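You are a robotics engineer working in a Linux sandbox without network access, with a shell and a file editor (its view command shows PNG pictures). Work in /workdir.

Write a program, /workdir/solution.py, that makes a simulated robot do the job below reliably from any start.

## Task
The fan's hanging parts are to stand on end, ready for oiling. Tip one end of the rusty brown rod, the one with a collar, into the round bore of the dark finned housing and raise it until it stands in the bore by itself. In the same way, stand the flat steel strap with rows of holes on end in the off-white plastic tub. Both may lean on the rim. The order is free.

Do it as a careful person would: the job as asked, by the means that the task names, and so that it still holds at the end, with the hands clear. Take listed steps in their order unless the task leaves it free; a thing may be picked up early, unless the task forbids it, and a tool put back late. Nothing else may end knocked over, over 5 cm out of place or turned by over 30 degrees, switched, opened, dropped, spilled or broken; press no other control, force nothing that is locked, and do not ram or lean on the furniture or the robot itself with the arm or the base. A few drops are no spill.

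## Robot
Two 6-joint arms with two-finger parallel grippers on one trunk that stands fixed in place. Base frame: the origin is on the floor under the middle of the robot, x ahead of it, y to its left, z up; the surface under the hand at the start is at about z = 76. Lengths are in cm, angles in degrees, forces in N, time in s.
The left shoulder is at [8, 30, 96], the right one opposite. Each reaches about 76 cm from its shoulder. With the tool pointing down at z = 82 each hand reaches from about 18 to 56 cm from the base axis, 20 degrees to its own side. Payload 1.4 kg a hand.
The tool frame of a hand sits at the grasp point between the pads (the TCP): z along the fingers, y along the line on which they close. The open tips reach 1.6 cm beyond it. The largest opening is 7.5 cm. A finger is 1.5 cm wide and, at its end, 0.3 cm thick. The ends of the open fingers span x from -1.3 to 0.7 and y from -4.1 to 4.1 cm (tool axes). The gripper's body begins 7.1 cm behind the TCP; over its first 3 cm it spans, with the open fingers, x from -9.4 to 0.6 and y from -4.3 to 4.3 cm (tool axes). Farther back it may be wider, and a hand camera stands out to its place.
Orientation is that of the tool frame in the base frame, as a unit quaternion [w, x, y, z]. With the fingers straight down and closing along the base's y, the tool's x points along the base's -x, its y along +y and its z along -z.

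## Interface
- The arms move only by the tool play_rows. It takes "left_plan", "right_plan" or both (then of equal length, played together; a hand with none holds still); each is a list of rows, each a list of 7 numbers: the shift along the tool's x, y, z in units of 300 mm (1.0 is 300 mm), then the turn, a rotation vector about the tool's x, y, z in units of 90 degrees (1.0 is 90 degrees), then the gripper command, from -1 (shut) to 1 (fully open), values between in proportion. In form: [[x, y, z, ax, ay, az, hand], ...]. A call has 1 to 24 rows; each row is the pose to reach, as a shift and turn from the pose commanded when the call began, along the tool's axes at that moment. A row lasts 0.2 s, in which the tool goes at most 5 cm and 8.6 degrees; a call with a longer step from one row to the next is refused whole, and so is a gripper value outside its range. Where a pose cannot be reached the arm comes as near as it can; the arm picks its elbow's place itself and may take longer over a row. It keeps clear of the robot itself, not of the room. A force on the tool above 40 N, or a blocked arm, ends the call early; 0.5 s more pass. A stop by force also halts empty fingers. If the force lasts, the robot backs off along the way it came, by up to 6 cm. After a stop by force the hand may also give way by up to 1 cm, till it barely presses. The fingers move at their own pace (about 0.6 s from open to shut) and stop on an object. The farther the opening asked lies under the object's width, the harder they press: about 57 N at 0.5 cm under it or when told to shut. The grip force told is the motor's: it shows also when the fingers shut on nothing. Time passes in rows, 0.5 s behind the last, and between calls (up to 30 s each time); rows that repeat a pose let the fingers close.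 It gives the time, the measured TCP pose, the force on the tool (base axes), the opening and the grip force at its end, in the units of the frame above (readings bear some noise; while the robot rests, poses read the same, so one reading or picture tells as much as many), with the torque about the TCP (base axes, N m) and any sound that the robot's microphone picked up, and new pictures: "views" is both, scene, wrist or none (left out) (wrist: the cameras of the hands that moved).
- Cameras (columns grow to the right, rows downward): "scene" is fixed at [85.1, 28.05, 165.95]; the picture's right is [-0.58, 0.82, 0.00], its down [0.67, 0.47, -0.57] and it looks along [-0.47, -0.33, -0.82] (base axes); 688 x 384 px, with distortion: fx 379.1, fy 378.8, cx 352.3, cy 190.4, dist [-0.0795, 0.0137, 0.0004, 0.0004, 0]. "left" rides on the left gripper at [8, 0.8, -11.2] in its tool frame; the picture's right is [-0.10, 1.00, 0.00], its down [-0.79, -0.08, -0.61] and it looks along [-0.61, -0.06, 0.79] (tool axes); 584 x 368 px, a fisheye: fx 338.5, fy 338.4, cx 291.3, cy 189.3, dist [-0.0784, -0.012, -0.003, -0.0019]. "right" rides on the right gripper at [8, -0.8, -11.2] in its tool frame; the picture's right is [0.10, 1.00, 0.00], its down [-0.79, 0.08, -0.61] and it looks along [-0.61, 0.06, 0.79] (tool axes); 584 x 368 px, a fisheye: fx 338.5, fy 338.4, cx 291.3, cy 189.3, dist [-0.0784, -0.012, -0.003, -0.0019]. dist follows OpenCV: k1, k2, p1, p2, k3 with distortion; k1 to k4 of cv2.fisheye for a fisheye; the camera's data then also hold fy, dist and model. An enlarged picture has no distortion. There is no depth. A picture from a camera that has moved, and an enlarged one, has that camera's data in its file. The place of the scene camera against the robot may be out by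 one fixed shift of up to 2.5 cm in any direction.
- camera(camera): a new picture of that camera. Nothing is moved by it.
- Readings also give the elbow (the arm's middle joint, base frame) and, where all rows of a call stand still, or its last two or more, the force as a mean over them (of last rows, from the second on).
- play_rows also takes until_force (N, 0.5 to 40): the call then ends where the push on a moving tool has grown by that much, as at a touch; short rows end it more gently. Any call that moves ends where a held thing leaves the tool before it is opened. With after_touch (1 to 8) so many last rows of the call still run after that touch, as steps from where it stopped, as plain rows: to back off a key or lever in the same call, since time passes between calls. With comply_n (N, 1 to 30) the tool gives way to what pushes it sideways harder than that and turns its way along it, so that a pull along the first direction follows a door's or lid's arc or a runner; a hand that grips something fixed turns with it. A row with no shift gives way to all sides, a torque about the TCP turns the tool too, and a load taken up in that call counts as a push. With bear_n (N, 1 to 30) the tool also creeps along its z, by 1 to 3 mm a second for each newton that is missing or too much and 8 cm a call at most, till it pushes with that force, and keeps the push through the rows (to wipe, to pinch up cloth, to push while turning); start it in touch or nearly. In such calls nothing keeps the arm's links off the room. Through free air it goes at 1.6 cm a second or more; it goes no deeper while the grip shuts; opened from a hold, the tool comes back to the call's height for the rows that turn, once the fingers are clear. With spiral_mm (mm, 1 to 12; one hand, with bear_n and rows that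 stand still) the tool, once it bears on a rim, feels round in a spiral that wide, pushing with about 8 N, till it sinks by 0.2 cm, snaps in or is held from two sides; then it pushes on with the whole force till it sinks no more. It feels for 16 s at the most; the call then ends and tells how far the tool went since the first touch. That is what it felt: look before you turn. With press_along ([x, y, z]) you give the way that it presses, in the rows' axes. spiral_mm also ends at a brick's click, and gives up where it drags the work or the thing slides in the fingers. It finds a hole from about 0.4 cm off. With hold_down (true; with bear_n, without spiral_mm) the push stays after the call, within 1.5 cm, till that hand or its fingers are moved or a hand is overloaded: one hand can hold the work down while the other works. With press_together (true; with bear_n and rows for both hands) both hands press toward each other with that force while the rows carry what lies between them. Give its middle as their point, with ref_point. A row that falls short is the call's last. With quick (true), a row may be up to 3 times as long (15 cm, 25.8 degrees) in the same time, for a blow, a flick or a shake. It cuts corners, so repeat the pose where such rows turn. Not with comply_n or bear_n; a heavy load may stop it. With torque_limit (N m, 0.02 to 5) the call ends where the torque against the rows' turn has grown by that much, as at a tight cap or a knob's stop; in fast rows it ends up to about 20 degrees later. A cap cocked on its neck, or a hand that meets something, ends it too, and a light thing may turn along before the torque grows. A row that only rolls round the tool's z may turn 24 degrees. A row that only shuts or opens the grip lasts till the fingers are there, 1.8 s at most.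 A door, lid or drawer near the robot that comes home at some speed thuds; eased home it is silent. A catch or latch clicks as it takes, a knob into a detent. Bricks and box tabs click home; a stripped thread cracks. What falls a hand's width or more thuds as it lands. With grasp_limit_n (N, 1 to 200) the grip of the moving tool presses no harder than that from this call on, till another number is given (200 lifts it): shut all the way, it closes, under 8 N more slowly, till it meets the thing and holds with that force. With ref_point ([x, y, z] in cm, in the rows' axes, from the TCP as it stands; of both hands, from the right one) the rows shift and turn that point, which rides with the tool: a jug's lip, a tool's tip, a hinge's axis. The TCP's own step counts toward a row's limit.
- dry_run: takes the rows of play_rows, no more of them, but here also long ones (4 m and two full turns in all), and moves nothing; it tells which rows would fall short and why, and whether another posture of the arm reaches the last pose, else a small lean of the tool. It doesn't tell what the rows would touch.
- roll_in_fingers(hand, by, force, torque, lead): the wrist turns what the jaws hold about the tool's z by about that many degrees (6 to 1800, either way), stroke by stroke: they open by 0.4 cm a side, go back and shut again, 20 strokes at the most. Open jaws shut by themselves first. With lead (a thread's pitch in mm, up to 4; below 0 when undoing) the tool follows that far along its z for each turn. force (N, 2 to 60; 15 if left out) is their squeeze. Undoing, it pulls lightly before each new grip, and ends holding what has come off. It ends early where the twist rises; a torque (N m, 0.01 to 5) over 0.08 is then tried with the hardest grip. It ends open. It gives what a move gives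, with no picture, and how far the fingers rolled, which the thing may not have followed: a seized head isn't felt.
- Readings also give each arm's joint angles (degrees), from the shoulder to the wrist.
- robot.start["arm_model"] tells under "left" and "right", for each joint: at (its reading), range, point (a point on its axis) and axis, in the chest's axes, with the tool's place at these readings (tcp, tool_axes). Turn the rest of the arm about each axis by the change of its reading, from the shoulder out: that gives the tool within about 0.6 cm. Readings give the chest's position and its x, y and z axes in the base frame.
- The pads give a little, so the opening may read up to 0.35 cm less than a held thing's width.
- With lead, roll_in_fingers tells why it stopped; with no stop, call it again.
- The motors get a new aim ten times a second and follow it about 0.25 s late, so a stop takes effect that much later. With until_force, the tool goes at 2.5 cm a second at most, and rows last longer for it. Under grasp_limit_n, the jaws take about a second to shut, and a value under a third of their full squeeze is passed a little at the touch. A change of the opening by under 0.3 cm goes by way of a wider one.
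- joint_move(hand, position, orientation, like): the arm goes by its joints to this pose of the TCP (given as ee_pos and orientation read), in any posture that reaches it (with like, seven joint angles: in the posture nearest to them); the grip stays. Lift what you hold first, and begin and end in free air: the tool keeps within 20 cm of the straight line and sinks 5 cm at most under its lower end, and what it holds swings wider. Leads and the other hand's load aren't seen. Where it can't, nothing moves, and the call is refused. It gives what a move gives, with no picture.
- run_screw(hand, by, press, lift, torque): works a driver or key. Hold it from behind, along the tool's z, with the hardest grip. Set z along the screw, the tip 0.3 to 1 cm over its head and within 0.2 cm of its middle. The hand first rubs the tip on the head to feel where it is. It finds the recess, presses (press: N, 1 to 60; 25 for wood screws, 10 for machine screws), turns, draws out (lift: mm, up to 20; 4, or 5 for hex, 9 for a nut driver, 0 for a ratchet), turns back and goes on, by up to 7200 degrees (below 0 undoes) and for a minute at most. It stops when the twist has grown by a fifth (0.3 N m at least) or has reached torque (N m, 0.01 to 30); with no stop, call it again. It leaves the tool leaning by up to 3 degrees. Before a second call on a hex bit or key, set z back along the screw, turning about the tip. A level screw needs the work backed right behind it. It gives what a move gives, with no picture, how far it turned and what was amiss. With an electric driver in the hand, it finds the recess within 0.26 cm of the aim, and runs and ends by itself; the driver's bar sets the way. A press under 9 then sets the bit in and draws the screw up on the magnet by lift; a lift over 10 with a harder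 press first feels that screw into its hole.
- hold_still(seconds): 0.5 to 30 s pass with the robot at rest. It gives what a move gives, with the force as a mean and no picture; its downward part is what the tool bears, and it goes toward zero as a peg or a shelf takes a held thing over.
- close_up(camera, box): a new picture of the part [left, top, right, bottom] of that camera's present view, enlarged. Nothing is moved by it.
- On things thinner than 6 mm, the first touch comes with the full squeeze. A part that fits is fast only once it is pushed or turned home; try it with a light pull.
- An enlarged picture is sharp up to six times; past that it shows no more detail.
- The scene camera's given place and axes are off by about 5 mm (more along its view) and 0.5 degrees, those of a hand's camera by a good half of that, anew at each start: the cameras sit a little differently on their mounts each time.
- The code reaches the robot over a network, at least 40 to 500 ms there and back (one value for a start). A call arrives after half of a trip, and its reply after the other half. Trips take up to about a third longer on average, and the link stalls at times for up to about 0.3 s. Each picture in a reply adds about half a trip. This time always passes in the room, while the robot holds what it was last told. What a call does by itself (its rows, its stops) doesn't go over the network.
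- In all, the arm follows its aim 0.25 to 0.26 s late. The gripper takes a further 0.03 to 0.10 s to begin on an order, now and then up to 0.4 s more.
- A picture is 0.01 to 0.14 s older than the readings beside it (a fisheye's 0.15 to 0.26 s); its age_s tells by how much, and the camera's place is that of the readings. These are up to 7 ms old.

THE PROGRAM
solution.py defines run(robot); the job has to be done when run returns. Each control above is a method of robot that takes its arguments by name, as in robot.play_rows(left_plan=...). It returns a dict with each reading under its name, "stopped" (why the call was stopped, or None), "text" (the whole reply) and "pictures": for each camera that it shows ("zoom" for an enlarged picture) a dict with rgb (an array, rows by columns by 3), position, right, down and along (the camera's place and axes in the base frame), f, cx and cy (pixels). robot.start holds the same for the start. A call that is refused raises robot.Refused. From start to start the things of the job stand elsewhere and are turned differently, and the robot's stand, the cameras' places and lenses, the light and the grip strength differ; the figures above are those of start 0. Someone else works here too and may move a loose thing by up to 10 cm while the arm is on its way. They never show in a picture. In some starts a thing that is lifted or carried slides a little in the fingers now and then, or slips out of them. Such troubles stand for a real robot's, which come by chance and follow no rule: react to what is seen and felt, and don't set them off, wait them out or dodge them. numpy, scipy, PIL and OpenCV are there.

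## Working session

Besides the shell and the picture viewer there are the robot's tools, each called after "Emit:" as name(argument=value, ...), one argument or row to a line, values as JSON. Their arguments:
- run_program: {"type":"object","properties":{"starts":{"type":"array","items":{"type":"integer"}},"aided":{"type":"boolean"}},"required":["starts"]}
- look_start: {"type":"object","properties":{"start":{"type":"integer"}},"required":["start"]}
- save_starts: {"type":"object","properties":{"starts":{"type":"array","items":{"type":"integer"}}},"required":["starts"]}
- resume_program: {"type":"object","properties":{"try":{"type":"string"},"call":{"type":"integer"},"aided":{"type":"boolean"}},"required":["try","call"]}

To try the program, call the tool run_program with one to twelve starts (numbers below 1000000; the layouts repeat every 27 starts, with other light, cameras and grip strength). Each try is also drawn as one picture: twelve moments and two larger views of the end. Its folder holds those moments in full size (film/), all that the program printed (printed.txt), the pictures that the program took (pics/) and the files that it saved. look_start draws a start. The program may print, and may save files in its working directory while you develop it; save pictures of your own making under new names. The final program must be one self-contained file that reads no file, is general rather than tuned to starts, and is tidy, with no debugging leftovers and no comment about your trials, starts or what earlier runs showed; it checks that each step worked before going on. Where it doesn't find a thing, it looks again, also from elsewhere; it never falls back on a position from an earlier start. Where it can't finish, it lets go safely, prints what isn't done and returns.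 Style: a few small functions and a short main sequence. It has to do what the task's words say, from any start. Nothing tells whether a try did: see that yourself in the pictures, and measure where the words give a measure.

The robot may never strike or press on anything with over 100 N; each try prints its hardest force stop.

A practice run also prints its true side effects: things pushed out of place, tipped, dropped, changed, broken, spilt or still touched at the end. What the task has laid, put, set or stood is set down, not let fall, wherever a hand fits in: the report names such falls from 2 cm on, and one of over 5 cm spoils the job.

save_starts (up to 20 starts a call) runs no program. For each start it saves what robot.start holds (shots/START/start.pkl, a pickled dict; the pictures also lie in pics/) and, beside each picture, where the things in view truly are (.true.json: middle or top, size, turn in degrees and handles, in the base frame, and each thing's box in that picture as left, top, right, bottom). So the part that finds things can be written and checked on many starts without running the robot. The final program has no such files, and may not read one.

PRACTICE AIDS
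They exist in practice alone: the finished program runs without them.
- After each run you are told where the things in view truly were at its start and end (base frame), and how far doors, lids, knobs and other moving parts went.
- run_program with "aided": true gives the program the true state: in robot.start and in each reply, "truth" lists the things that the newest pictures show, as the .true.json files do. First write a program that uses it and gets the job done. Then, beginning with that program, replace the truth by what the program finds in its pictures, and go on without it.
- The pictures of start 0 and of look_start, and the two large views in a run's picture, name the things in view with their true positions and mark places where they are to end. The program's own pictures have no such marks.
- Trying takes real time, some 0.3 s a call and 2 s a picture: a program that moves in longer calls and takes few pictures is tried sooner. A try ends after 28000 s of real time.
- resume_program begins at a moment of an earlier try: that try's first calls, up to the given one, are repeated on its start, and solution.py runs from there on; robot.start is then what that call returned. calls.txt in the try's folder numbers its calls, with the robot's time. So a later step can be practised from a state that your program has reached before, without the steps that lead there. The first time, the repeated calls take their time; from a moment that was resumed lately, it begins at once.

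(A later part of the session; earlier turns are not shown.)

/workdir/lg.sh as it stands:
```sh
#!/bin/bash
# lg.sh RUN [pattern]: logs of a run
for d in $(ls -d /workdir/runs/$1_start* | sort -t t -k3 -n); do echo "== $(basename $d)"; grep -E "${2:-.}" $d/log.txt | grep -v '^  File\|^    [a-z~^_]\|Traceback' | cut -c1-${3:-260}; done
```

```bash
cd /workdir; ./lg.sh 014 'PLAN|PRINT|STOPPED|TEXT|Error|Trouble|END|swung|released' 200
```

```text
== 014_start0
 40    80s PLAN rod cost 18.7 r turn180 off3.5 side-18 pitch0 SLIDE -> [25.8 -3.8 77.4] hd 83 tilt -0 (6s)
 68   187s   released r w 5.42 g 0 F [-1.3  0.4 -1.9] lag [-0.2 -0.  -0.7] TRUE [25.8 -3.6 77.3] yaw -97.0 tilt 30 z [74.9, 79.7]
 68   187s PLAN rod cost 6.2 l turn0 off7 side-0 pitch0 STAND droop0 face158 lean315 entry20 (14s)
 98   291s STOPPED play_rows stopped in row 4 (left hand): the arm was blocked; the commanded pose is now the measured one
 98   291s PRINT the left arm stopped in row 4 (left hand): the arm was blocked; the commanded pose is now the measured one
124   332s   released l w 5.39 g 0 F [ 1.8 -1.5 -2.5] lag [ 4.  -0.9 -2. ] TRUE [25.2  4.9 77.3] yaw -90.0 tilt 30 z [74.9, 79.7]
162   415s PLAN strap cost 2.0 l turn180 off4.7 side-0 pitch0 STAND droop30 face126 lean0 entry24 (1s)
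197   531s   swung strap -20.7
198   549s TEXT left hand out of reach, approached as far as the arm can: row 23 (row 23: the arm can't take that pose from this posture; short by 0.5 cm and 1.0 degrees)
199   550s TEXT left hand out of reach, approached as far as the arm can: row 1 (row 1: the arm can't take that pose from this posture; short by 0.9 cm and 1.0 degrees)
200   551s TEXT left hand out of reach, approached as far as the arm can: row 2 (row 2: the arm can't take that pose from this posture; short by 1.5 cm and 2.0 degrees)
201   552s TEXT left hand out of reach, approached as far as the arm can: row 1 (row 1: the arm can't take that pose from this posture; short by 0.8 cm and 1.0 degrees)
202   554s TEXT left hand out of reach, approached as far as the arm can: row 1 (row 1: the arm can't take that pose from this posture; short by 0.7 cm and 1.0 degrees)
203   555s TEXT left hand out of reach, approached as far as the arm can: row 1 (row 1: the arm can't take that pose from this posture; short by 0.9 cm and 1.0 degrees)
204   556s TEXT left hand out of reach, approached as far as the arm can: row 1 (row 1: the arm can't take that pose from this posture; short by 0.8 cm and 1.0 degrees)
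205   557s TEXT left hand out of reach, approached as far as the arm can: row 1 (row 1: the arm can't take that pose from this posture; short by 1.2 cm and 2.0 degrees)
205   557s PRINT the left hand does not get to its goal
206   559s TEXT left hand out of reach, approached as far as the arm can: row 3 (row 3: the arm can't take that pose from this posture; short by 1.5 cm and 0.0 degrees)
207   562s TEXT left hand out of reach, approached as far as the arm can: row 7 (row 7: joint 4 at its end (1 is at the shoulder); short by 1.8 cm and 2.0 degrees)
208   563s TEXT left hand out of reach, approached as far as the arm can: row 1 (row 1: joint 4 at its end (1 is at the shoulder); short by 2.4 cm and 3.0 degrees)
234   602s STOPPED play_rows stopped in row 1 (left hand): the force on the tool passed its limit at 43 N (the readings are from after the stop); the commanded pose is now the measured one
<run_path>.Trouble: the left hand does not get to its goal
<run_path>.Trouble: the left arm stopped in row 1 (left hand): the force on the tool passed its limit at 43 N (the readings are from after the stop); the commanded pose is now the measured one
== 014_start1
 39    69s PLAN rod cost 23.4 r turn180 off-1.5 side-0 pitch12 SLIDE -> [37.  -9.2 77.4] hd 36 tilt -0 (5s)
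 71   155s   released r w 5.37 g 0 F [-1.8 -2.2 -1.8] lag [-0.3  0.  -0.6] TRUE [35.3 -8.3 77.3] yaw -143.0 tilt 30 z [74.9, 79.7]
 71   155s PLAN rod cost 13.1 r turn180 off1 side-0 pitch-20 RELAY -> [ 55.4 -25.3  77.4] hd 73 tilt -0 (13s)
113   236s   released r w 5.42 g 0 F [-2.5  1.1 -2.4] lag [-0.4  0.  -1. ] TRUE [ 54.4 -24.4  77.3] yaw -106.0 tilt 30 z [74.9, 79.7]
113   236s PLAN rod cost 5.8 r turn0 off3.5 side-0 pitch12 STAND droop0 face180 lean180 entry8 (4s)
146   307s   swung rod -5.7
182   351s   released r w 4.42 g 0 F [ 6.1 -3.2 -2.1] lag [ 0.3  0.  -0.3] TRUE [ 61.5 -49.6  91.2] yaw -116.0 tilt 90 z [76.0, 106.3]
182   351s PLAN strap cost 2.4 r turn180 off4.7 side-0 pitch-20 STAND droop45 face156 lean180 entry9 (1s)
216   426s   swung strap -31.9
223   450s   swung strap -8.6
229   471s   swung strap 0.0
237   494s TEXT right hand out of reach, approached as far as the arm can: row 1 (row 1: joint 4 at its end (1 is at the shoulder); short by 1.1 cm and 2.0 degrees)
238   494s TEXT right hand out of reach, approached as far as the arm can: row 1 (row 1: joint 4 at its end (1 is at the shoulder); short by 1.1 cm and 2.0 degrees)
239   494s PRINT the strap did not go into the tub
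255   519s   released r w 6.97 g 0 F [-3.5 -2.9 -3.8] lag [-0.1 -0.4  5.5] TRUE [ 41.6 -16.8  76.2] yaw 88.0 tilt 0 z [76.0, 76.4]
269   558s TEXT right hand out of reach, approached as far as the arm can: row 10 (row 10: joint 4 at its end (1 is at the shoulder); short by 2.3 cm and 1.0 degrees)
273   568s TEXT right hand out of reach, approached as far as the arm can: row 21 (row 21: joint 4 at its end (1 is at the shoulder); short by 0.1 cm and 5.0 degrees)
294   589s PLAN strap cost 1.1 r turn180 off4.7 side-0 pitch0 STAND droop45 face116 lean180 entry9 (1s)
307   646s PRINT the fingers met something over the strap
<run_path>.Trouble: the fingers met something over the strap
== 014_start2
 40    72s PLAN rod cost 12.9 r turn180 off1 side-0 pitch0 SLIDE -> [33.2 -4.4 77.4] hd 54 tilt -0 (11s)
 71   167s   released r w 5.36 g 0 F [ 2.3  2.3 -2.1] lag [-0.  -0.2 -0.6] TRUE [32.5 -2.3 77.3] yaw -123.0 tilt 30 z [74.9, 79.7]
 71   167s PLAN rod cost 5.7 l turn0 off7 side-0 pitch0 STAND droop0 face157 lean0 entry20 (3s)
106   252s   swung rod -3.5
145   300s   released l w 4.39 g 0 F [ 8.6 -4.  -4.3] lag [ 0.  -0.1 -1. ] TRUE [73.4  3.6 91.2] yaw 150.0 tilt 99 z [75.8, 106.5]
145   300s PLAN strap cost 4.9 l turn0 off4.7 side-0 pitch24 STAND droop0 face136 lean0 entry24 (1s)
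177   376s   swung strap -0.0
200   415s   released l w 6.45 g 0 F [ 4.3 -6.1 -2.3] lag [ 0.1  0.1 -1. ] TRUE [ 52.5 -31.1  81.6] yaw 43.0 tilt 134 z [76.4, 86.8]
203   429s END
== 014_start3
 40    68s PLAN rod cost 4.6 l turn0 off7 side-0 pitch0 STAND droop0 face-158 lean270 entry8 (3s)
 72   162s   swung rod 26.7
 82   185s   swung rod -27.7
 94   210s   swung rod -0.1
107   228s PRINT the rod did not go into the housing
129   256s   released l w 5.41 g 0 F [-0.2 -1.3 -2. ] lag [-0.2  0.2 -0.9] TRUE [36.  12.4 77.3] yaw -65.0 tilt 30 z [74.9, 79.7]
168   330s PLAN strap cost 7.3 l turn180 off4.7 side-0 pitch0 SLIDE -> [18.6 51.1 76.4] hd 17 tilt -0 (3s)
184   391s STOPPED play_rows stopped in row 1 (left hand): the force on the tool passed its limit at 40 N (the readings are from after the stop); the commanded pose is now the measured one
184   391s PRINT the left arm stopped in row 1 (left hand): the force on the tool passed its limit at 40 N (the readings are from after the stop); the commanded pose is now the measured one
186   395s   released
224   465s PLAN rod cost 5.7 l turn0 off7 side-0 pitch0 STAND droop0 face-178 lean270 entry8 (4s)
248   546s STOPPED play_rows stopped in row 8 (left hand): the held thing left the tool; the commanded pose is now the measured one
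248   546s PRINT the left arm stopped in row 8 (left hand): the held thing left the tool; the commanded pose is now the measured one
251   550s TEXT left hand out of reach, approached as far as the arm can: row 5 (row 5: joint 4 at its end (1 is at the shoulder); short by 0.8 cm and 0.0 degrees)
252   550s   released l w 4.97 g 0 F [ 2.4 -2.2  1.3] lag [-0.  -0.3 -2.4] TRUE [38.2 10.4 77.3] yaw -63.0 tilt 30 z [74.9, 79.7]
290   622s PLAN strap cost 7.1 l turn180 off4.7 side-0 pitch0 SLIDE -> [18.7 51.  76.4] hd 17 tilt -0 (2s)
312   688s STOPPED play_rows stopped in row 1 (left hand): the force on the tool passed its limit at 44 N (the readings are from after the stop); the commanded pose is now the measured one
312   688s PRINT the left arm stopped in row 1 (left hand): the force on the tool passed its limit at 44 N (the readings are from after the stop); the commanded pose is now the measured one
<run_path>.Trouble: the left arm stopped in row 1 (left hand): the force on the tool passed its limit at 44 N (the readings are from after the stop); the commanded pose is now the measured one
== 014_start4
 41    80s PLAN rod cost 5.4 r turn0 off7 side-0 pitch0 STAND droop0 face-146 lean0 entry20 (3s)
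 61   174s STOPPED play_rows stopped in row 24 (right hand): the arm was blocked; the commanded pose is now the measured one
 61   174s PRINT the right arm stopped in row 24 (right hand): the arm was blocked; the commanded pose is now the measured one
 78   203s STOPPED play_rows stopped in row 1 (right hand): the force on the tool passed its limit at 40 N (the readings are from after the stop); the commanded pose is now the measured one
<run_path>.Trouble: the right arm stopped in row 24 (right hand): the arm was blocked; the commanded pose is now the measured one
<run_path>.Trouble: the right arm stopped in row 1 (right hand): the force on the tool passed its limit at 40 N (the readings are from after the stop); the commanded pose is now the measured one
== 014_start5
 39    78s PLAN rod cost 12.9 l turn180 off1 side-0 pitch0 SLIDE -> [26.6  8.9 77.4] hd -93 tilt -0 (8s)
 70   182s   released l w 5.38 g 0 F [-0.3  0.8 -1.3] lag [-0.1  0.2 -0.5] TRUE [27.7  9.4 77.3] yaw 87.0 tilt 30 z [74.9, 79.7]
 70   182s PLAN rod cost 5.1 l turn0 off7 side-0 pitch12 STAND droop0 face155 lean45 entry20 (3s)
 87   232s STOPPED play_rows stopped in row 1 (left hand): the force on the tool passed its limit at 40 N (the readings are from after the stop); the commanded pose is now the measured one
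 87   232s PRINT the left arm stopped in row 1 (left hand): the force on the tool passed its limit at 40 N (the readings are from after the stop); the commanded pose is now the measured one
 89   237s   released
127   322s PLAN strap cost 0.4 l turn0 off4.7 side-0 pitch0 STAND droop0 face125 lean180 entry9 (2s)
144   400s STOPPED play_rows stopped in row 8 (left hand): the held thing left the tool; the commanded pose is now the measured one
144   400s PRINT the left arm stopped in row 8 (left hand): the held thing left the tool; the commanded pose is now the measured one
148   406s   released l w 5.05 g 0 F [ 0.7  0.5 -3.2] lag [-0.2  0.  -0.6] TRUE [42.3 29.2 76.2] yaw 25.0 tilt 0 z [76.0, 76.4]
185   488s PLAN rod cost 5.0 l turn0 off7 side-0 pitch12 STAND droop0 face175 lean315 entry20 (3s)
204   570s STOPPED play_rows stopped in row 1 (left hand): the force on the tool passed its limit at 40 N (the readings are from after the stop); the commanded pose is now the measured one
204   570s PRINT the left arm stopped in row 1 (left hand): the force on the tool passed its limit at 40 N (the readings are from after the stop); the commanded pose is now the measured one
206   574s   released
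244   661s PLAN strap cost 0.4 l turn0 off4.7 side-0 pitch0 STAND droop0 face125 lean180 entry9 (2s)
265   741s STOPPED play_rows stopped in row 8 (left hand): the held thing left the tool; the commanded pose is now the measured one
265   741s PRINT the left arm stopped in row 8 (left hand): the held thing left the tool; the commanded pose is now the measured one
269   747s   released l w 4.96 g 0 F [-0.2 -0.8 -2.6] lag [-0.2  0.  -0.6] TRUE [41.4 29.2 76.2] yaw 26.0 tilt 0 z [76.0, 76.4]
307   833s PLAN rod cost 5.0 l turn0 off7 side-0 pitch12 STAND droop0 face175 lean315 entry20 (4s)
328   918s STOPPED play_rows stopped in row 1 (left hand): the force on the tool passed its limit at 40 N (the readings are from after the stop); the commanded pose is now the measured one
328   918s PRINT the left arm stopped in row 1 (left hand): the force on the tool passed its limit at 40 N (the readings are from after the stop); the commanded pose is now the measured one
330   923s   released
368  1007s PLAN strap cost 0.4 l turn180 off4.7 side-0 pitch0 STAND droop0 face125 lean180 entry9 (2s)
402  1111s   swung strap 3.8
427  1148s   released l w 6.42 g 0 F [ 4.5 -5.2 -2.6] lag [ 0.1  0.1 -1.2] TRUE [ 43.2 -23.   81.6] yaw 59.0 tilt 46 z [76.4, 86.8]
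427  1148s PLAN rod cost 5.0 l turn0 off7 side-0 pitch12 STAND droop0 face155 lean45 entry20 (3s)
445  1200s STOPPED play_rows stopped in row 1 (left hand): the force on the tool passed its limit at 40 N (the readings are from after the stop); the commanded pose is now the measured one
445  1200s PRINT the left arm stopped in row 1 (left hand): the force on the tool passed its limit at 40 N (the readings are from after the stop); the commanded pose is now the measured one
447  1204s   released
485  1292s END
== 014_start7
 40    70s PLAN rod cost 5.0 r turn0 off7 side-0 pitch0 STAND droop0 face144 lean270 entry8 (3s)
 76   167s   swung rod 21.5
 87   187s   swung rod 1.5
117   221s   released r w 4.36 g 0 F [ 4.2 -2.2  0.8] lag [ 0.3 -0.1  0. ] TRUE [ 53.6 -60.1  91. ] yaw 66.0 tilt 91 z [76.0, 106.1]
117   221s PLAN strap cost 10.2 r turn180 off4.7 side-0 pitch-20 STAND droop45 face91 lean180 entry9 (2s)
126   240s PLAN strap cost 1.5 r turn180 off4.7 side-0 pitch12 STAND droop0 face51 lean180 entry9 (1s)
151   301s   swung strap 1.5
173   332s   released r w 6.47 g 0 F [-0.6 -1.3 -2.7] lag [-0.1  0.3 -0.5] TRUE [  6.1 -62.8  81.6] yaw 143.0 tilt 46 z [76.4, 86.8]
175   339s END
== 014_start8
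 42    68s PLAN rod cost 12.3 r turn0 off-1.5 side-0 pitch0 RELAY -> [35.1 -0.7 77.4] hd 123 tilt -0 (8s)
 65   147s PRINT the right hand does not hold the rod
 68   151s TEXT right hand out of reach, approached as far as the arm can: row 5 (row 5: joint 4 at its end (1 is at the shoulder); short by 0.8 cm and 0.0 degrees)
 69   151s   released r w 4.96 g 0 F [-5.9 -0.9 -1. ] lag [ 0.1 -0.1 -1.7] TRUE [ 53.5 -21.   77.3] yaw -98.0 tilt 30 z [74.9, 79.7]
110   223s PLAN strap cost 8.7 l turn0 off-4 side-0 pitch0 RELAY -> [34.7 11.3 76.4] hd 128 tilt -0 (3s)
151   311s   released l w 7.04 g 0 F [ 4.1 -0.7 -2.7] lag [-0.1  0.4 -0.5] TRUE [36.2 10.3 76.2] yaw -145.0 tilt 0 z [76.0, 76.4]
151   311s PLAN strap cost 2.4 r turn0 off4.7 side-0 pitch0 STAND droop30 face-164 lean0 entry24 (0s)
193   384s   swung strap -19.8
195   401s TEXT right hand out of reach, approached as far as the arm can: row 1 (row 1: the arm can't take that pose from this posture; short by 1.1 cm and 0.0 degrees)
196   401s TEXT right hand out of reach, approached as far as the arm can: row 1 (row 1: the arm can't take that pose from this posture; short by 1.2 cm and 0.0 degrees)
197   402s TEXT right hand out of reach, approached as far as the arm can: row 1 (row 1: the arm can't take that pose from this posture; short by 1.1 cm and 0.0 degrees)
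198   403s TEXT right hand out of reach, approached as far as the arm can: row 1 (row 1: the arm can't take that pose from this posture; short by 1.1 cm and 0.0 degrees)
199   404s TEXT right hand out of reach, approached as far as the arm can: row 1 (row 1: the arm can't take that pose from this posture; short by 1.1 cm and 0.0 degrees)
200   405s TEXT right hand out of reach, approached as far as the arm can: row 1 (row 1: the arm can't take that pose from this posture; short by 1.2 cm and 0.0 degrees)
200   405s PRINT the right hand does not get to its goal
202   409s TEXT right hand out of reach, approached as far as the arm can: row 5 (row 5: joint 4 at its end (1 is at the shoulder); short by 4.3 cm and 1.0 degrees)
216   425s   released r w 6.99 g 0 F [-3.7 -2.9 -3.7] lag [ -0.4 -17.5   3.9] TRUE [34.3 -1.7 76.2] yaw 39.0 tilt 0 z [76.0, 76.4]
219   434s TEXT left hand out of reach, approached as far as the arm can: row 11 (row 11: the arm would meet the other arm; short by 1.9 cm and 4.0 degrees)
236   480s TEXT right hand out of reach, approached as far as the arm can: row 14 (row 14: joint 6 at its end (1 is at the shoulder); short by 0.8 cm and 6.0 degrees)
244   503s TEXT right hand out of reach, approached as far as the arm can: row 15 (row 15: the arm would meet the robot's body; short by 1.4 cm and 4.0 degrees)
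257   503s PLAN rod cost 11.5 r turn180 off1 side-0 pitch-20 RELAY -> [46.8  5.  77.4] hd 76 tilt -0 (4s)
260   550s TEXT right hand out of reach, approached as far as the arm can: row 8 (row 8: the arm is stretched; short by 2.7 cm and 4.0 degrees)
271   578s PRINT the fingers met something over the rod
273   582s   released
280   603s TEXT left hand out of reach, approached as far as the arm can: row 15 (row 15: the arm can't take that pose from this posture; short by 1.2 cm and 6.0 degrees)
283   611s TEXT left hand out of reach, approached as far as the arm can: row 8 (row 8: the arm can't take that pose from this posture; short by 1.2 cm and 3.0 degrees)
303   668s TEXT right hand out of reach, approached as far as the arm can: row 10 (row 10: the arm would meet the robot's body; short by 1.2 cm and 3.0 degrees)
317   671s PLAN strap cost 2.3 r turn0 off4.7 side-0 pitch0 STAND droop30 face-165 lean0 entry24 (0s)
331   734s PRINT the fingers met something over the strap
<run_path>.Trouble: the fingers met something over the strap
```

```bash
cd /workdir; f(){ awk -v a=$2 -v b=$3 '$1>=a && $1<=b' runs/014_start$1/log.txt | grep -v TEXT | cut -c1-250; echo; }; f 0 84 98; f 0 186 198; f 4 55 61; f 5 76 87; f 5 135 144; f 5 400 427
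```

```text
 91   266s   sink -> -0.2 l w 5.36 g 0 F [-0.9  2.7  6. ] lag [ 0.1 -0.6  1.6] 
 92   269s   grip (0,) {} l w 2.27 g 56 F [0.  0.1 4.9] lag [-0.  -0.6  1.6] 
 94   271s   lifted l w 2.20 g 57 F [-0.6  0.4 -7.3] lag [-0.1 -0.6 -2.3] | load [25.6 -4.2 84.2] hd 83 tilt 0 TRUE [25.7 -4.  83.5] yaw -96.0 tilt 22 z [80.3, 86.7]
 98   291s STOPPED play_rows stopped in row 4 (left hand): the arm was blocked; the commanded pose is now the measured one
 98   291s PRINT the left arm stopped in row 4 (left hand): the arm was blocked; the commanded pose is now the measured one

187   513s   grip (0,) {} l w 4.34 g 53 F [ 3.3 -1.7 -3.2] lag [ 4.2 -1.8 -1. ] | load [39.5 19.3 79.2] hd 112 tilt -1 TRUE [39.7 19.2 78.5] yaw 23.0 tilt 5 z [77.6, 79.3]
189   516s   lifted l w 4.34 g 53 F [ 0.9  0.2 -3.7] lag [ 2.4 -1.  -0.9] | load [39.4 19.3 87.7] hd 113 tilt 28 TRUE [39.5 19.6 89.4] yaw 23.0 tilt 5 z [88.6, 90.2]
196   531s   look tub 0.82 [ 50.2 -31.2  84.7] hd 0 tilt -0 err [-0.6 -0.   0.6 -0.1  0.5 -1.9] matches 0 TRUE [ 50.7 -31.4  80.3] yaw -108.0 tilt 0 z [76.0, 84.7] (9s)
197   531s   swung strap -20.7

 56   156s   sink -> 0.2 r w 5.38 g 1 F [-2.4 -1.8 14.6] lag [ 0.3 -0.1  1.7] 
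 57   158s   grip (0,) {} r w 2.35 g 52 F [-0.1 -1.3 13.7] lag [ 0.3 -0.2  1.7] 
 59   161s   lifted r w 2.35 g 52 F [ 0.2 -1.4 -6.8] lag [-0.2 -0.7 -1.2] | load [ 31.6 -25.1  85.5] hd 111 tilt 1 TRUE [ 32.6 -25.8  82.6] yaw -69.0 tilt 20 z [75.9, 89.4]
 61   174s STOPPED play_rows stopped in row 24 (right hand): the arm was blocked; the commanded pose is now the measured one
 61   174s PRINT the right arm stopped in row 24 (right hand): the arm was blocked; the commanded pose is now the measured one

 76   198s   look rod 0.89 [27.4  9.4 77.4] hd -93 tilt -0 err [ 0.5 -0.3 -0.4  1.7 -0.1  3.7] matches 329 TRUE [27.7  9.4 77.3] yaw 87.0 tilt 30 z [74.9, 79.7] (10s)
 80   212s   look rod 0.88 [27.5  9.5 77.4] hd -93 tilt -0 err [ 0.6 -0.3 -0.5  1.9 -0.1  3.8] matches 293 TRUE [27.7  9.4 77.3] yaw 87.0 tilt 30 z [74.9, 79.7] (11s)
 86   231s   sink -> 0.3 l w 5.38 g 0 F [-5.3 11.2 28.2] lag [0.4 0.3 1.7] 
 87   232s STOPPED play_rows stopped in row 1 (left hand): the force on the tool passed its limit at 40 N (the readings are from after the stop); the commanded pose is now the measured one
 87   232s PRINT the left arm stopped in row 1 (left hand): the force on the tool passed its limit at 40 N (the readings are from after the stop); the commanded pose is now the measured one
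 87   232s   before release l w 3.53 g 0 F [1.  0.5 1.9] lag [-0. -0.  0.] 

135   378s   look strap 0.68 [43.2 28.4 76.4] hd -65 tilt -0 err [ 0.3 -0.1 -0.5  1.8 -0.6  4.1] matches 232 TRUE [43.4 28.8 76.2] yaw 24.0 tilt 0 z [76.0, 76.4] (7s)
142   394s   sink -> 0.2 l w 6.96 g 0 F [-2.1  0.3 12.2] lag [0.1 0.1 1.7] 
143   397s   grip (0,) {} l w 4.33 g 59 F [-0.3  0.4 12.6] lag [0.3 0.1 1.7] 
144   400s STOPPED play_rows stopped in row 8 (left hand): the held thing left the tool; the commanded pose is now the measured one
144   400s PRINT the left arm stopped in row 8 (left hand): the held thing left the tool; the commanded pose is now the measured one

401  1111s   look tub 0.83 [ 43.2 -23.1  84.7] hd 0 tilt -0 err [ 0.4 -0.3  0.2  1.5 -0.6  3.9] matches 0 TRUE [ 43.3 -23.3  80.3] yaw -32.0 tilt 0 z [76.0, 84.7] (6s)
402  1111s   swung strap 3.8
404  1121s   before sink l w 4.29 g 59 F [ 0.2 -0.9 -3. ] lag [-0.5  0.2 -3. ] | load [ 43.7 -24.2  96.5] hd 126 tilt 81 TRUE [ 44.  -24.5  95.1] yaw 34.0 tilt 83 z [88.1, 102.1]
422  1141s   sink -> 1.1 l w 4.29 g 59 F [ 0.2 -0.8  1.2] lag [ 0.3 -0.4  1.9] | load [ 45.1 -25.7  84.7] hd 127 tilt 82 TRUE [ 45.8 -25.7  83.4] yaw 35.0 tilt 84 z [76.4, 90.4]
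424  1143s   before release l w 4.29 g 59 F [-6.5  9.3  2.8] lag [ 0.3 -0.4  2. ] | load [ 45.2 -25.8  84.6] hd 126 tilt 75 TRUE [ 45.9 -25.7  83.3] yaw 35.0 tilt 77 z [76.4, 90.2]
425  1146s   grip (6.4,) {} l w 6.42 g 0 F [-2.1  2.8  1.6] lag [ 0.1 -0.2  1.2] 
427  1148s   released l w 6.42 g 0 F [ 4.5 -5.2 -2.6] lag [ 0.1  0.1 -1.2] TRUE [ 43.2 -23.   81.6] yaw 59.0 tilt 46 z [76.4, 86.8]
427  1148s PLAN rod cost 5.0 l turn0 off7 side-0 pitch12 STAND droop0 face155 lean45 entry20 (3s)
```

```bash
cd /workdir; ls; wc -l src/*.py dev/tail.py; cat build.sh lg.sh; cat dev/tail.py
```

```text
__pycache__
build.sh
dev
lg.sh
mk.py
pics
runs
shots
solution.py
src
start0
tab.py
  231 src/p1_robot.py
  152 src/p2_view.py
  119 src/p3_find.py
  119 src/p4_world.py
  204 src/p5_plan.py
  219 src/p6_job.py
   74 dev/tail.py
 1118 total
#!/bin/bash
# build.sh [dev]  : concatenates src parts into solution.py (dev adds the logging tail)
cd /workdir; cat src/p*.py > solution.py; cp solution.py dev/work.py
[ "$1" = dev ] && cat dev/tail.py >> solution.py
python3 -m py_compile solution.py && wc -l solution.py
#!/bin/bash
# lg.sh RUN [pattern]: logs of a run
for d in $(ls -d /workdir/runs/$1_start* | sort -t t -k3 -n); do echo "== $(basename $d)"; grep -E "${2:-.}" $d/log.txt | grep -v '^  File\|^    [a-z~^_]\|Traceback' | cut -c1-${3:-260}; done


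# ======== development only
import pickle as _pk, time as _time, traceback as _tb, warnings as _wa
_log = open('log.txt', 'w', buffering=1)
np.set_printoptions(suppress=True, linewidth=200, precision=1)
_S = {}
def L(*a): print('%3d %5.0fs' % (_S['r'].n, _S['r'].t), *a, file=_log)
class _Rec:
    def __init__(s, robot): s.r = robot; s.start = robot.start; s.Refused = robot.Refused; s.n = 0; s.t = 0; s.aided = 'truth' in robot.start
    def __getattr__(s, n):
        def f(**k):
            r = getattr(s.r, n)(**k); s.n += 1; s.t = r.get('t', s.t)
            if r.get('stopped'): L('STOPPED', n, r['stopped'])
            else: [L('TEXT', x[:200]) for x in r['text'].split('\n') if any(w in x for w in ('short', 'sound', 'thud', 'heard'))]
            return r
        return f
_KEY = {'rod': 'down-rod', 'strap': 'strap', 'tub': 'plastic tub', 'housing': 'bore'}
def _truth(thing):
    r = _S['r']
    if not r.aided: return None
    for cam in ('scene', 'left', 'right'):
        for t in r.camera(camera=cam).get('truth', []):
            if _KEY[thing.name] in t['name']: return t
def _ts(thing):
    t = _truth(thing)
    return '' if t is None else f"TRUE {np.array(t.get('centre', t.get('top')))} yaw {t.get('yaw')} tilt {t.get('tilt')} z {t.get('foot_top_z')}"
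def _ps(p): return 'None' if p is None else f'{origin(p)} hd {heading(p):.0f} tilt {np.degrees(np.arcsin(-p[2, 0])):.0f}'
def _arm(a): return f"{a.hand[0]} w {a.width():.2f} g {a.reply[a.hand + '_grasp_force']:.0f} F {np.array(a.reply[a.hand + '_contact_force'])} lag {to_twist(inv(a.aim) @ a.reading())[:3] @ a.aim[:3, :3].T}"
def _load(a): return '' if not a.load else f'| load {_ps(a.pose() @ inv(a.load.tool))} {_ts(a.load.thing)}'
def _wrap(owner, name, after=None, before=None):
    f = owner[name] if isinstance(owner, dict) else getattr(owner, name)
    def g(*a, **k):
        if before: before(*a, **k)
        t = _time.process_time(); out = f(*a, **k); _S['dt'] = _time.process_time() - t
        if after: after(out, *a, **k)
        return out
    if isinstance(owner, dict): owner[name] = g
    else: setattr(owner, name, g)
def _gd(g):
    e = Rotation.from_matrix((spin('x', 180) @ spin('z', g.turned) @ g.tool)[:3, :3]).as_euler('XYZ', degrees=True)
    return f'{g.hand[0]} turn{g.turned} off{g.offset} side{e[0]:.0f} pitch{e[1]:.0f}'
def _after_plan(out, w, th):
    c, g, nx = out
    d = f'STAND droop{nx.droop:.0f} face{nx.facing:.0f} lean{nx.leaning - nx.facing:.0f} entry{nx.entry_tilt:.0f}' if isinstance(nx, Stand) else f"{'SLIDE' if pinned(th, w.places[th]) else 'RELAY'} -> {_ps(nx)}"
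    L(f"PLAN {th.name} cost {c:.1f} {_gd(g)} {d} ({_S['dt']:.0f}s)")
def _after_survey(out, w, *a):
    L(f"SURVEY ({_S['dt']:.0f}s) errors", w.errors)
    for th, p in w.places.items(): L('   ', th.name, _ps(p), _ts(th))
    _S['k'] = _S.get('k', 0) + 1
    _pk.dump({k: v for k, v in w.__dict__.items() if k not in ('robot', 'arms', 'views', 'scene', 'places', 'stood')} | {'places': {t.name: p for t, p in w.places.items()}}, open(f"world{_S['k']}.pkl", 'wb'))
def _after_fit(out, views, th, frame, bounds, step, *a, **k): _S['score'] = out[0]
_G = globals()
_wrap(_G, 'plan', _after_plan)
_wrap(_G, 'survey', _after_survey)
_wrap(_G, 'best_fit', _after_fit)
_wrap(_G, 'find', lambda out, v, th, f, b, *a: b is WORKSPACE and L(f"    find {th.name} {_S['score']:.2f}"))
_wrap(_G, 'look_again', lambda out, w, a, th, *r: L(f"  look {th.name} {_S['score']:.2f} {_ps(out)} err {a.error} matches {sum(m[0] == len(w.views) - 1 for m in w.matches)} {_ts(th)} ({_S['dt']:.0f}s)"))
_wrap(Arm, 'sink', lambda out, a, *r, **k: L(f'  sink -> {out:.1f} {_arm(a)} {_load(a)}'), lambda a, *r, **k: a.load and L(f'  before sink {_arm(a)} {_load(a)}'))
_wrap(Arm, 'grip', lambda out, a, *r, **k: L(f'  grip {r} {k} {_arm(a)} {_load(a)}'))
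_wrap(_G, 'lift', lambda out, a, *r: L(f'  lifted {_arm(a)} {_load(a)}'))
_wrap(_G, 'release', lambda out, a, *r: L(f"  released {_arm(a)} {_ts(_S['th'])}" if _S['th'] else '  released'), lambda a, *r: (_S.update(th=a.load and a.load.thing), L(f'  before release {_arm(a)} {_load(a)}')))
_wrap(_G, 'swung', lambda out, v, th, g: (L(f'  swung {th.name} {out:.1f}'), _pk.dump((v.picture, v.pose, th.name, g), open(f"held{_S['r'].n}.pkl", 'wb'))))
def print(*a, file=None, _p=print):
    _p(*a, file=file)
    if file is None: L('PRINT', *a)
_run = run
def run(robot):
    _S['r'] = robot = _Rec(robot)
    try:
        _run(robot)
    except Exception:
        L(_tb.format_exc()); raise
    L('END')
```

```bash
cd /workdir; cat src/p1_robot.py
```

```text
"""Stand the rod in the finned housing and the slotted strap in the plastic tub.

Lengths are in cm and angles in degrees; a pose is a 4x4 matrix in the robot's base frame.
"""
import itertools
from dataclasses import dataclass, replace

import cv2
import numpy as np
from scipy import ndimage
from scipy.optimize import least_squares
from scipy.spatial import KDTree
from scipy.spatial.distance import cdist
from scipy.spatial.transform import Rotation

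TABLE = 76.0


class Trouble(Exception):
    """A step did not go as planned."""


# ---------------------------------------------------------------- geometry

inv = np.linalg.inv
norm = np.linalg.norm


def shift(x=0.0, y=0.0, z=0.0):
    offset = np.stack(np.broadcast_arrays(x, y, z), -1)
    pose = np.tile(np.eye(4), offset.shape[:-1] + (1, 1))
    pose[..., :3, 3] = offset
    return pose


def spin(axis, degrees):
    angle = np.radians(degrees)
    i, j = {"x": (1, 2), "y": (2, 0), "z": (0, 1)}[axis]
    pose = np.tile(np.eye(4), np.shape(angle) + (1, 1))
    pose[..., i, i] = pose[..., j, j] = np.cos(angle)
    pose[..., j, i], pose[..., i, j] = np.sin(angle), -np.sin(angle)
    return pose


def to_pose(twist):
    """The pose that six numbers give: a shift and a rotation vector."""
    pose = shift(*twist[:3])
    pose[:3, :3] = Rotation.from_rotvec(twist[3:], degrees=True).as_matrix()
    return pose


def to_twist(pose):
    return np.r_[pose[:3, 3], Rotation.from_matrix(pose[:3, :3]).as_rotvec(degrees=True)]


def origin(pose):
    return pose[..., :3, 3]


def apply(pose, points):
    return points @ np.swapaxes(pose[..., :3, :3], -1, -2) + pose[..., None, :3, 3]


def grid(*axes):
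    return np.stack(np.meshgrid(*axes, indexing="ij"), -1)


def box(xs, ys, zs, count=2):
    return grid(*(np.linspace(*span, count) for span in (xs, ys, zs))).reshape(-1, 3)


def circle(radius, count):
    angle = np.arange(count) * 2 * np.pi / count
    return radius * np.c_[np.cos(angle), np.sin(angle), 0 * angle]


# ---------------------------------------------------------------- the robot's build

SIDE = {"left": 1, "right": -1}
UPPER_ARM, FOREARM, WRIST_LINK, KINK = 26.4, 25.2, 7.4, 13.77
WRIST = np.array([-4.37, 0.0, -16.64])
JOINT_LOW = np.array([-140, -88, 13.8, -88, -88, -118])
JOINT_HIGH = np.array([140, 118, 175, 88, 88, 118])
PLINTH = np.array([[-10, 16], [-44.5, 44.5], [80, 86]])
COLUMN = np.array([[-2.5, 2.5], [-2.5, 2.5], [86, 150]])
FINGERTIP = np.array([-0.3, 0.0, 1.6])
OPEN = 7.5


def arm_base(hand):
    return np.array([6.0, 30.0 * SIDE[hand], 96.0])


def links(hand, q):
    """Poses of shoulder, elbow, forearm's end, wrist and tool at the joint angles q."""
    q = np.moveaxis(np.asarray(q, float), -1, 0)
    shoulder = shift(*arm_base(hand)) @ spin("z", q[0]) @ shift(x=2) @ spin("y", q[1])
    elbow = shoulder @ shift(z=UPPER_ARM) @ spin("y", q[2] - KINK)
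    forearm = elbow @ shift(z=FOREARM) @ spin("y", q[3] + KINK)
    wrist = forearm @ shift(z=WRIST_LINK)
    tool = wrist @ spin("x", -q[4]) @ spin("z", -q[5]) @ shift(*-WRIST)
    return shoulder, elbow, forearm, wrist, tool


def forward(hand, q):
    return links(hand, q)[-1]


def inverse(hand, tool):
    """Joint angles for a tool pose, and the room (about cm) left to the arm's limits."""
    x, y, z = np.moveaxis(origin(tool @ shift(*WRIST)) - arm_base(hand), -1, 0)
    yaw = np.degrees(np.arctan2(y, x))
    turned = spin("z", -yaw) @ tool
    side = np.degrees(np.arcsin(np.clip(turned[..., 1, 2], -1, 1)))
    pitch = (np.degrees(np.arctan2(turned[..., 0, 2], turned[..., 2, 2])) + 45) % 360 - 45
    roll = np.degrees(np.arctan2(-turned[..., 1, 0], turned[..., 1, 1]))
    out = np.hypot(x, y) - 2 - WRIST_LINK * np.sin(np.radians(pitch))
    up = z - WRIST_LINK * np.cos(np.radians(pitch))
    span = np.hypot(out, up)
    bend = np.arccos(np.clip((span**2 - UPPER_ARM**2 - FOREARM**2) / (2 * UPPER_ARM * FOREARM), -1, 1))
    shoulder = np.degrees(np.arctan2(out, up) - np.arctan2(FOREARM * np.sin(bend), UPPER_ARM + FOREARM * np.cos(bend)))
    elbow = np.degrees(bend) + KINK
    q = np.stack([yaw, shoulder, elbow, pitch - shoulder - elbow, side, roll], -1)
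    to_limits = np.minimum(q - JOINT_LOW, JOINT_HIGH - q).min(-1)
    return q, np.minimum(UPPER_ARM + FOREARM - span, to_limits / 4)


def hand_parts(width):
    """The fingers, body, motor, camera and camera stalk as convex point sets in the tool frame."""
    parts = []
    for side in (1, -1):
        tip = box((-1.2, 0.6), (side * width / 2, side * (width / 2 + 0.4)), (1.6, 1.6))
        root = box((-9.4, 0.6), (side * width / 2, side * (width / 2 + 2.7)), (-7.1, -7.1))
        parts.append(np.concatenate([tip + (root - tip) * share for share in np.linspace(0, 1, 4)]))
    return parts + [box((-9.4, 0.6), (-4.4, 4.4), (-10.1, -7.1), 3), box((-7.9, -0.9), (-3.5, 3.5), (-20, -10), 3),
                    box((7.4, 11.2), (-2.5, 2.5), (-14.8, -11.2)), box((0, 7.4), (-1, 1), (-14.5, -12.5))]


def arm_parts(hand, q, width):
    """The whole arm as convex point sets in the base frame."""
    *joints, tool = links(hand, q)
    joints = [arm_base(hand) - (0, 0, 6)] + [origin(joint) for joint in joints]
    ball = np.concatenate([apply(spin("y", turn), circle(5, 8)) for turn in (0, 45, 90, 135)])
    limbs = [(np.linspace(a, b, 4)[:, None] + ball).reshape(-1, 3) for a, b in zip(joints, joints[1:])]
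    return limbs + [apply(tool, part) for part in hand_parts(width)]


# ---------------------------------------------------------------- moving an arm

class Arm:
    """One arm. Goals are true poses: the joint errors that the cameras reveal are allowed for."""

    def __init__(self, robot, hand):
        self.robot, self.hand, self.reply = robot, hand, robot.start
        self.aim = self.reading()
        self.opening = OPEN
        self.error = np.zeros(6)
        self.load = None

    def reading(self):
        pose = shift(*self.reply[self.hand + "_ee_pos"])
        pose[:3, :3] = Rotation.from_quat(np.roll(self.reply[self.hand + "_orientation"], -1)).as_matrix()
        return pose

    def angles(self):
        return inverse(self.hand, self.reading())[0]

    def pose(self):
        return forward(self.hand, self.angles() + self.error)

    def width(self):
        return self.reply[self.hand + "_gripper_width"]

    def play(self, path, pace=(4.8, 8.4), **options):
        """Command poses one after the other, at most so many cm and degrees a row."""
        poses = []
        for start, end in zip([self.aim, *path], path):
            twist = to_twist(inv(start) @ end)
            count = int(max(norm(twist.reshape(2, 3), axis=1) / pace)) + 1
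            poses += [start @ to_pose(twist * n / count) for n in range(1, count + 1)]
        for first in range(0, len(poses), 24):
            part = poses[first:first + 24]
            rows = [[*to_twist(inv(self.aim) @ pose) / np.repeat([30, 90], 3), 2 * self.opening / OPEN - 1] for pose in part]
            self.reply = self.robot.play_rows(**{self.hand + "_plan": np.array(rows).tolist()}, **options)
            self.aim = self.reading() if self.reply["stopped"] else part[-1]
            if self.reply["stopped"]:
                raise Trouble(f"the {self.hand} arm {self.reply['stopped']}")

    def grip(self, opening, force=200):
        self.opening = opening
        self.play([self.aim] * 7, grasp_limit_n=force)

    def miss(self, goal):
        """How many cm and degrees the hand is from the goal."""
        return norm(to_twist(inv(self.pose()) @ goal).reshape(2, 3), axis=1)

    def move(self, goal):
        """Go straight by what is missing between the hand and the goal."""
        self.play([self.aim @ inv(self.pose()) @ goal], pace=(1.5, 4))

    def settle(self, goal):
        """Move until the soft joints have really brought the hand to the goal."""
        for _ in range(6):
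            if all(self.miss(goal) < (0.3, 1)):
                return
            self.move(goal)
        if any(self.miss(goal) > (2, 6)):
            raise Trouble(f"the {self.hand} hand does not get to its goal")

    def swing(self, *stations):
        """Go by the joints through the stations, easing in and out."""
        knots = np.array([inverse(self.hand, self.aim)[0]] + [q - self.error for q in stations])
        q = np.concatenate([np.linspace(a, b, 400) for a, b in zip(knots, knots[1:])])
        poses = forward(self.hand, q)
        steps = inv(poses[:-1]) @ poses[1:]
        turns = np.degrees(Rotation.from_matrix(steps[:, :3, :3]).magnitude())
        rows = np.cumsum(np.maximum(norm(origin(steps), axis=1) / 4, turns / 7)) * (1.5 if self.load else 1)
        ends = np.linspace(0, 1, int(1.25 * rows[-1]) + 3)[1:]
        ends = (ends - 0.2 * np.sin(2 * np.pi * ends) / (2 * np.pi)) * rows[-1]
        self.play(list(poses[1:][np.searchsorted(rows, ends[:-1])]) + [poses[-1]] * 2)

    def sink(self, pose_at, height):
        """Follow poses of falling height, which should meet a floor at 0, until the hand is borne up. Returns the height."""
        while self.reading()[2, 3] - self.aim[2, 3] < 1.6 and height > -6:
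            lower = height - (1.2 if height > 2 else 0.7)
            goal = pose_at(lower)
            self.move(goal)
            if any(self.miss(goal) > (3, 8)):
                raise Trouble(f"the {self.hand} hand was pushed aside")
            height = lower + (height - lower) * (self.pose()[2, 3] - goal[2, 3]) / (pose_at(height)[2, 3] - goal[2, 3])
        return height
```

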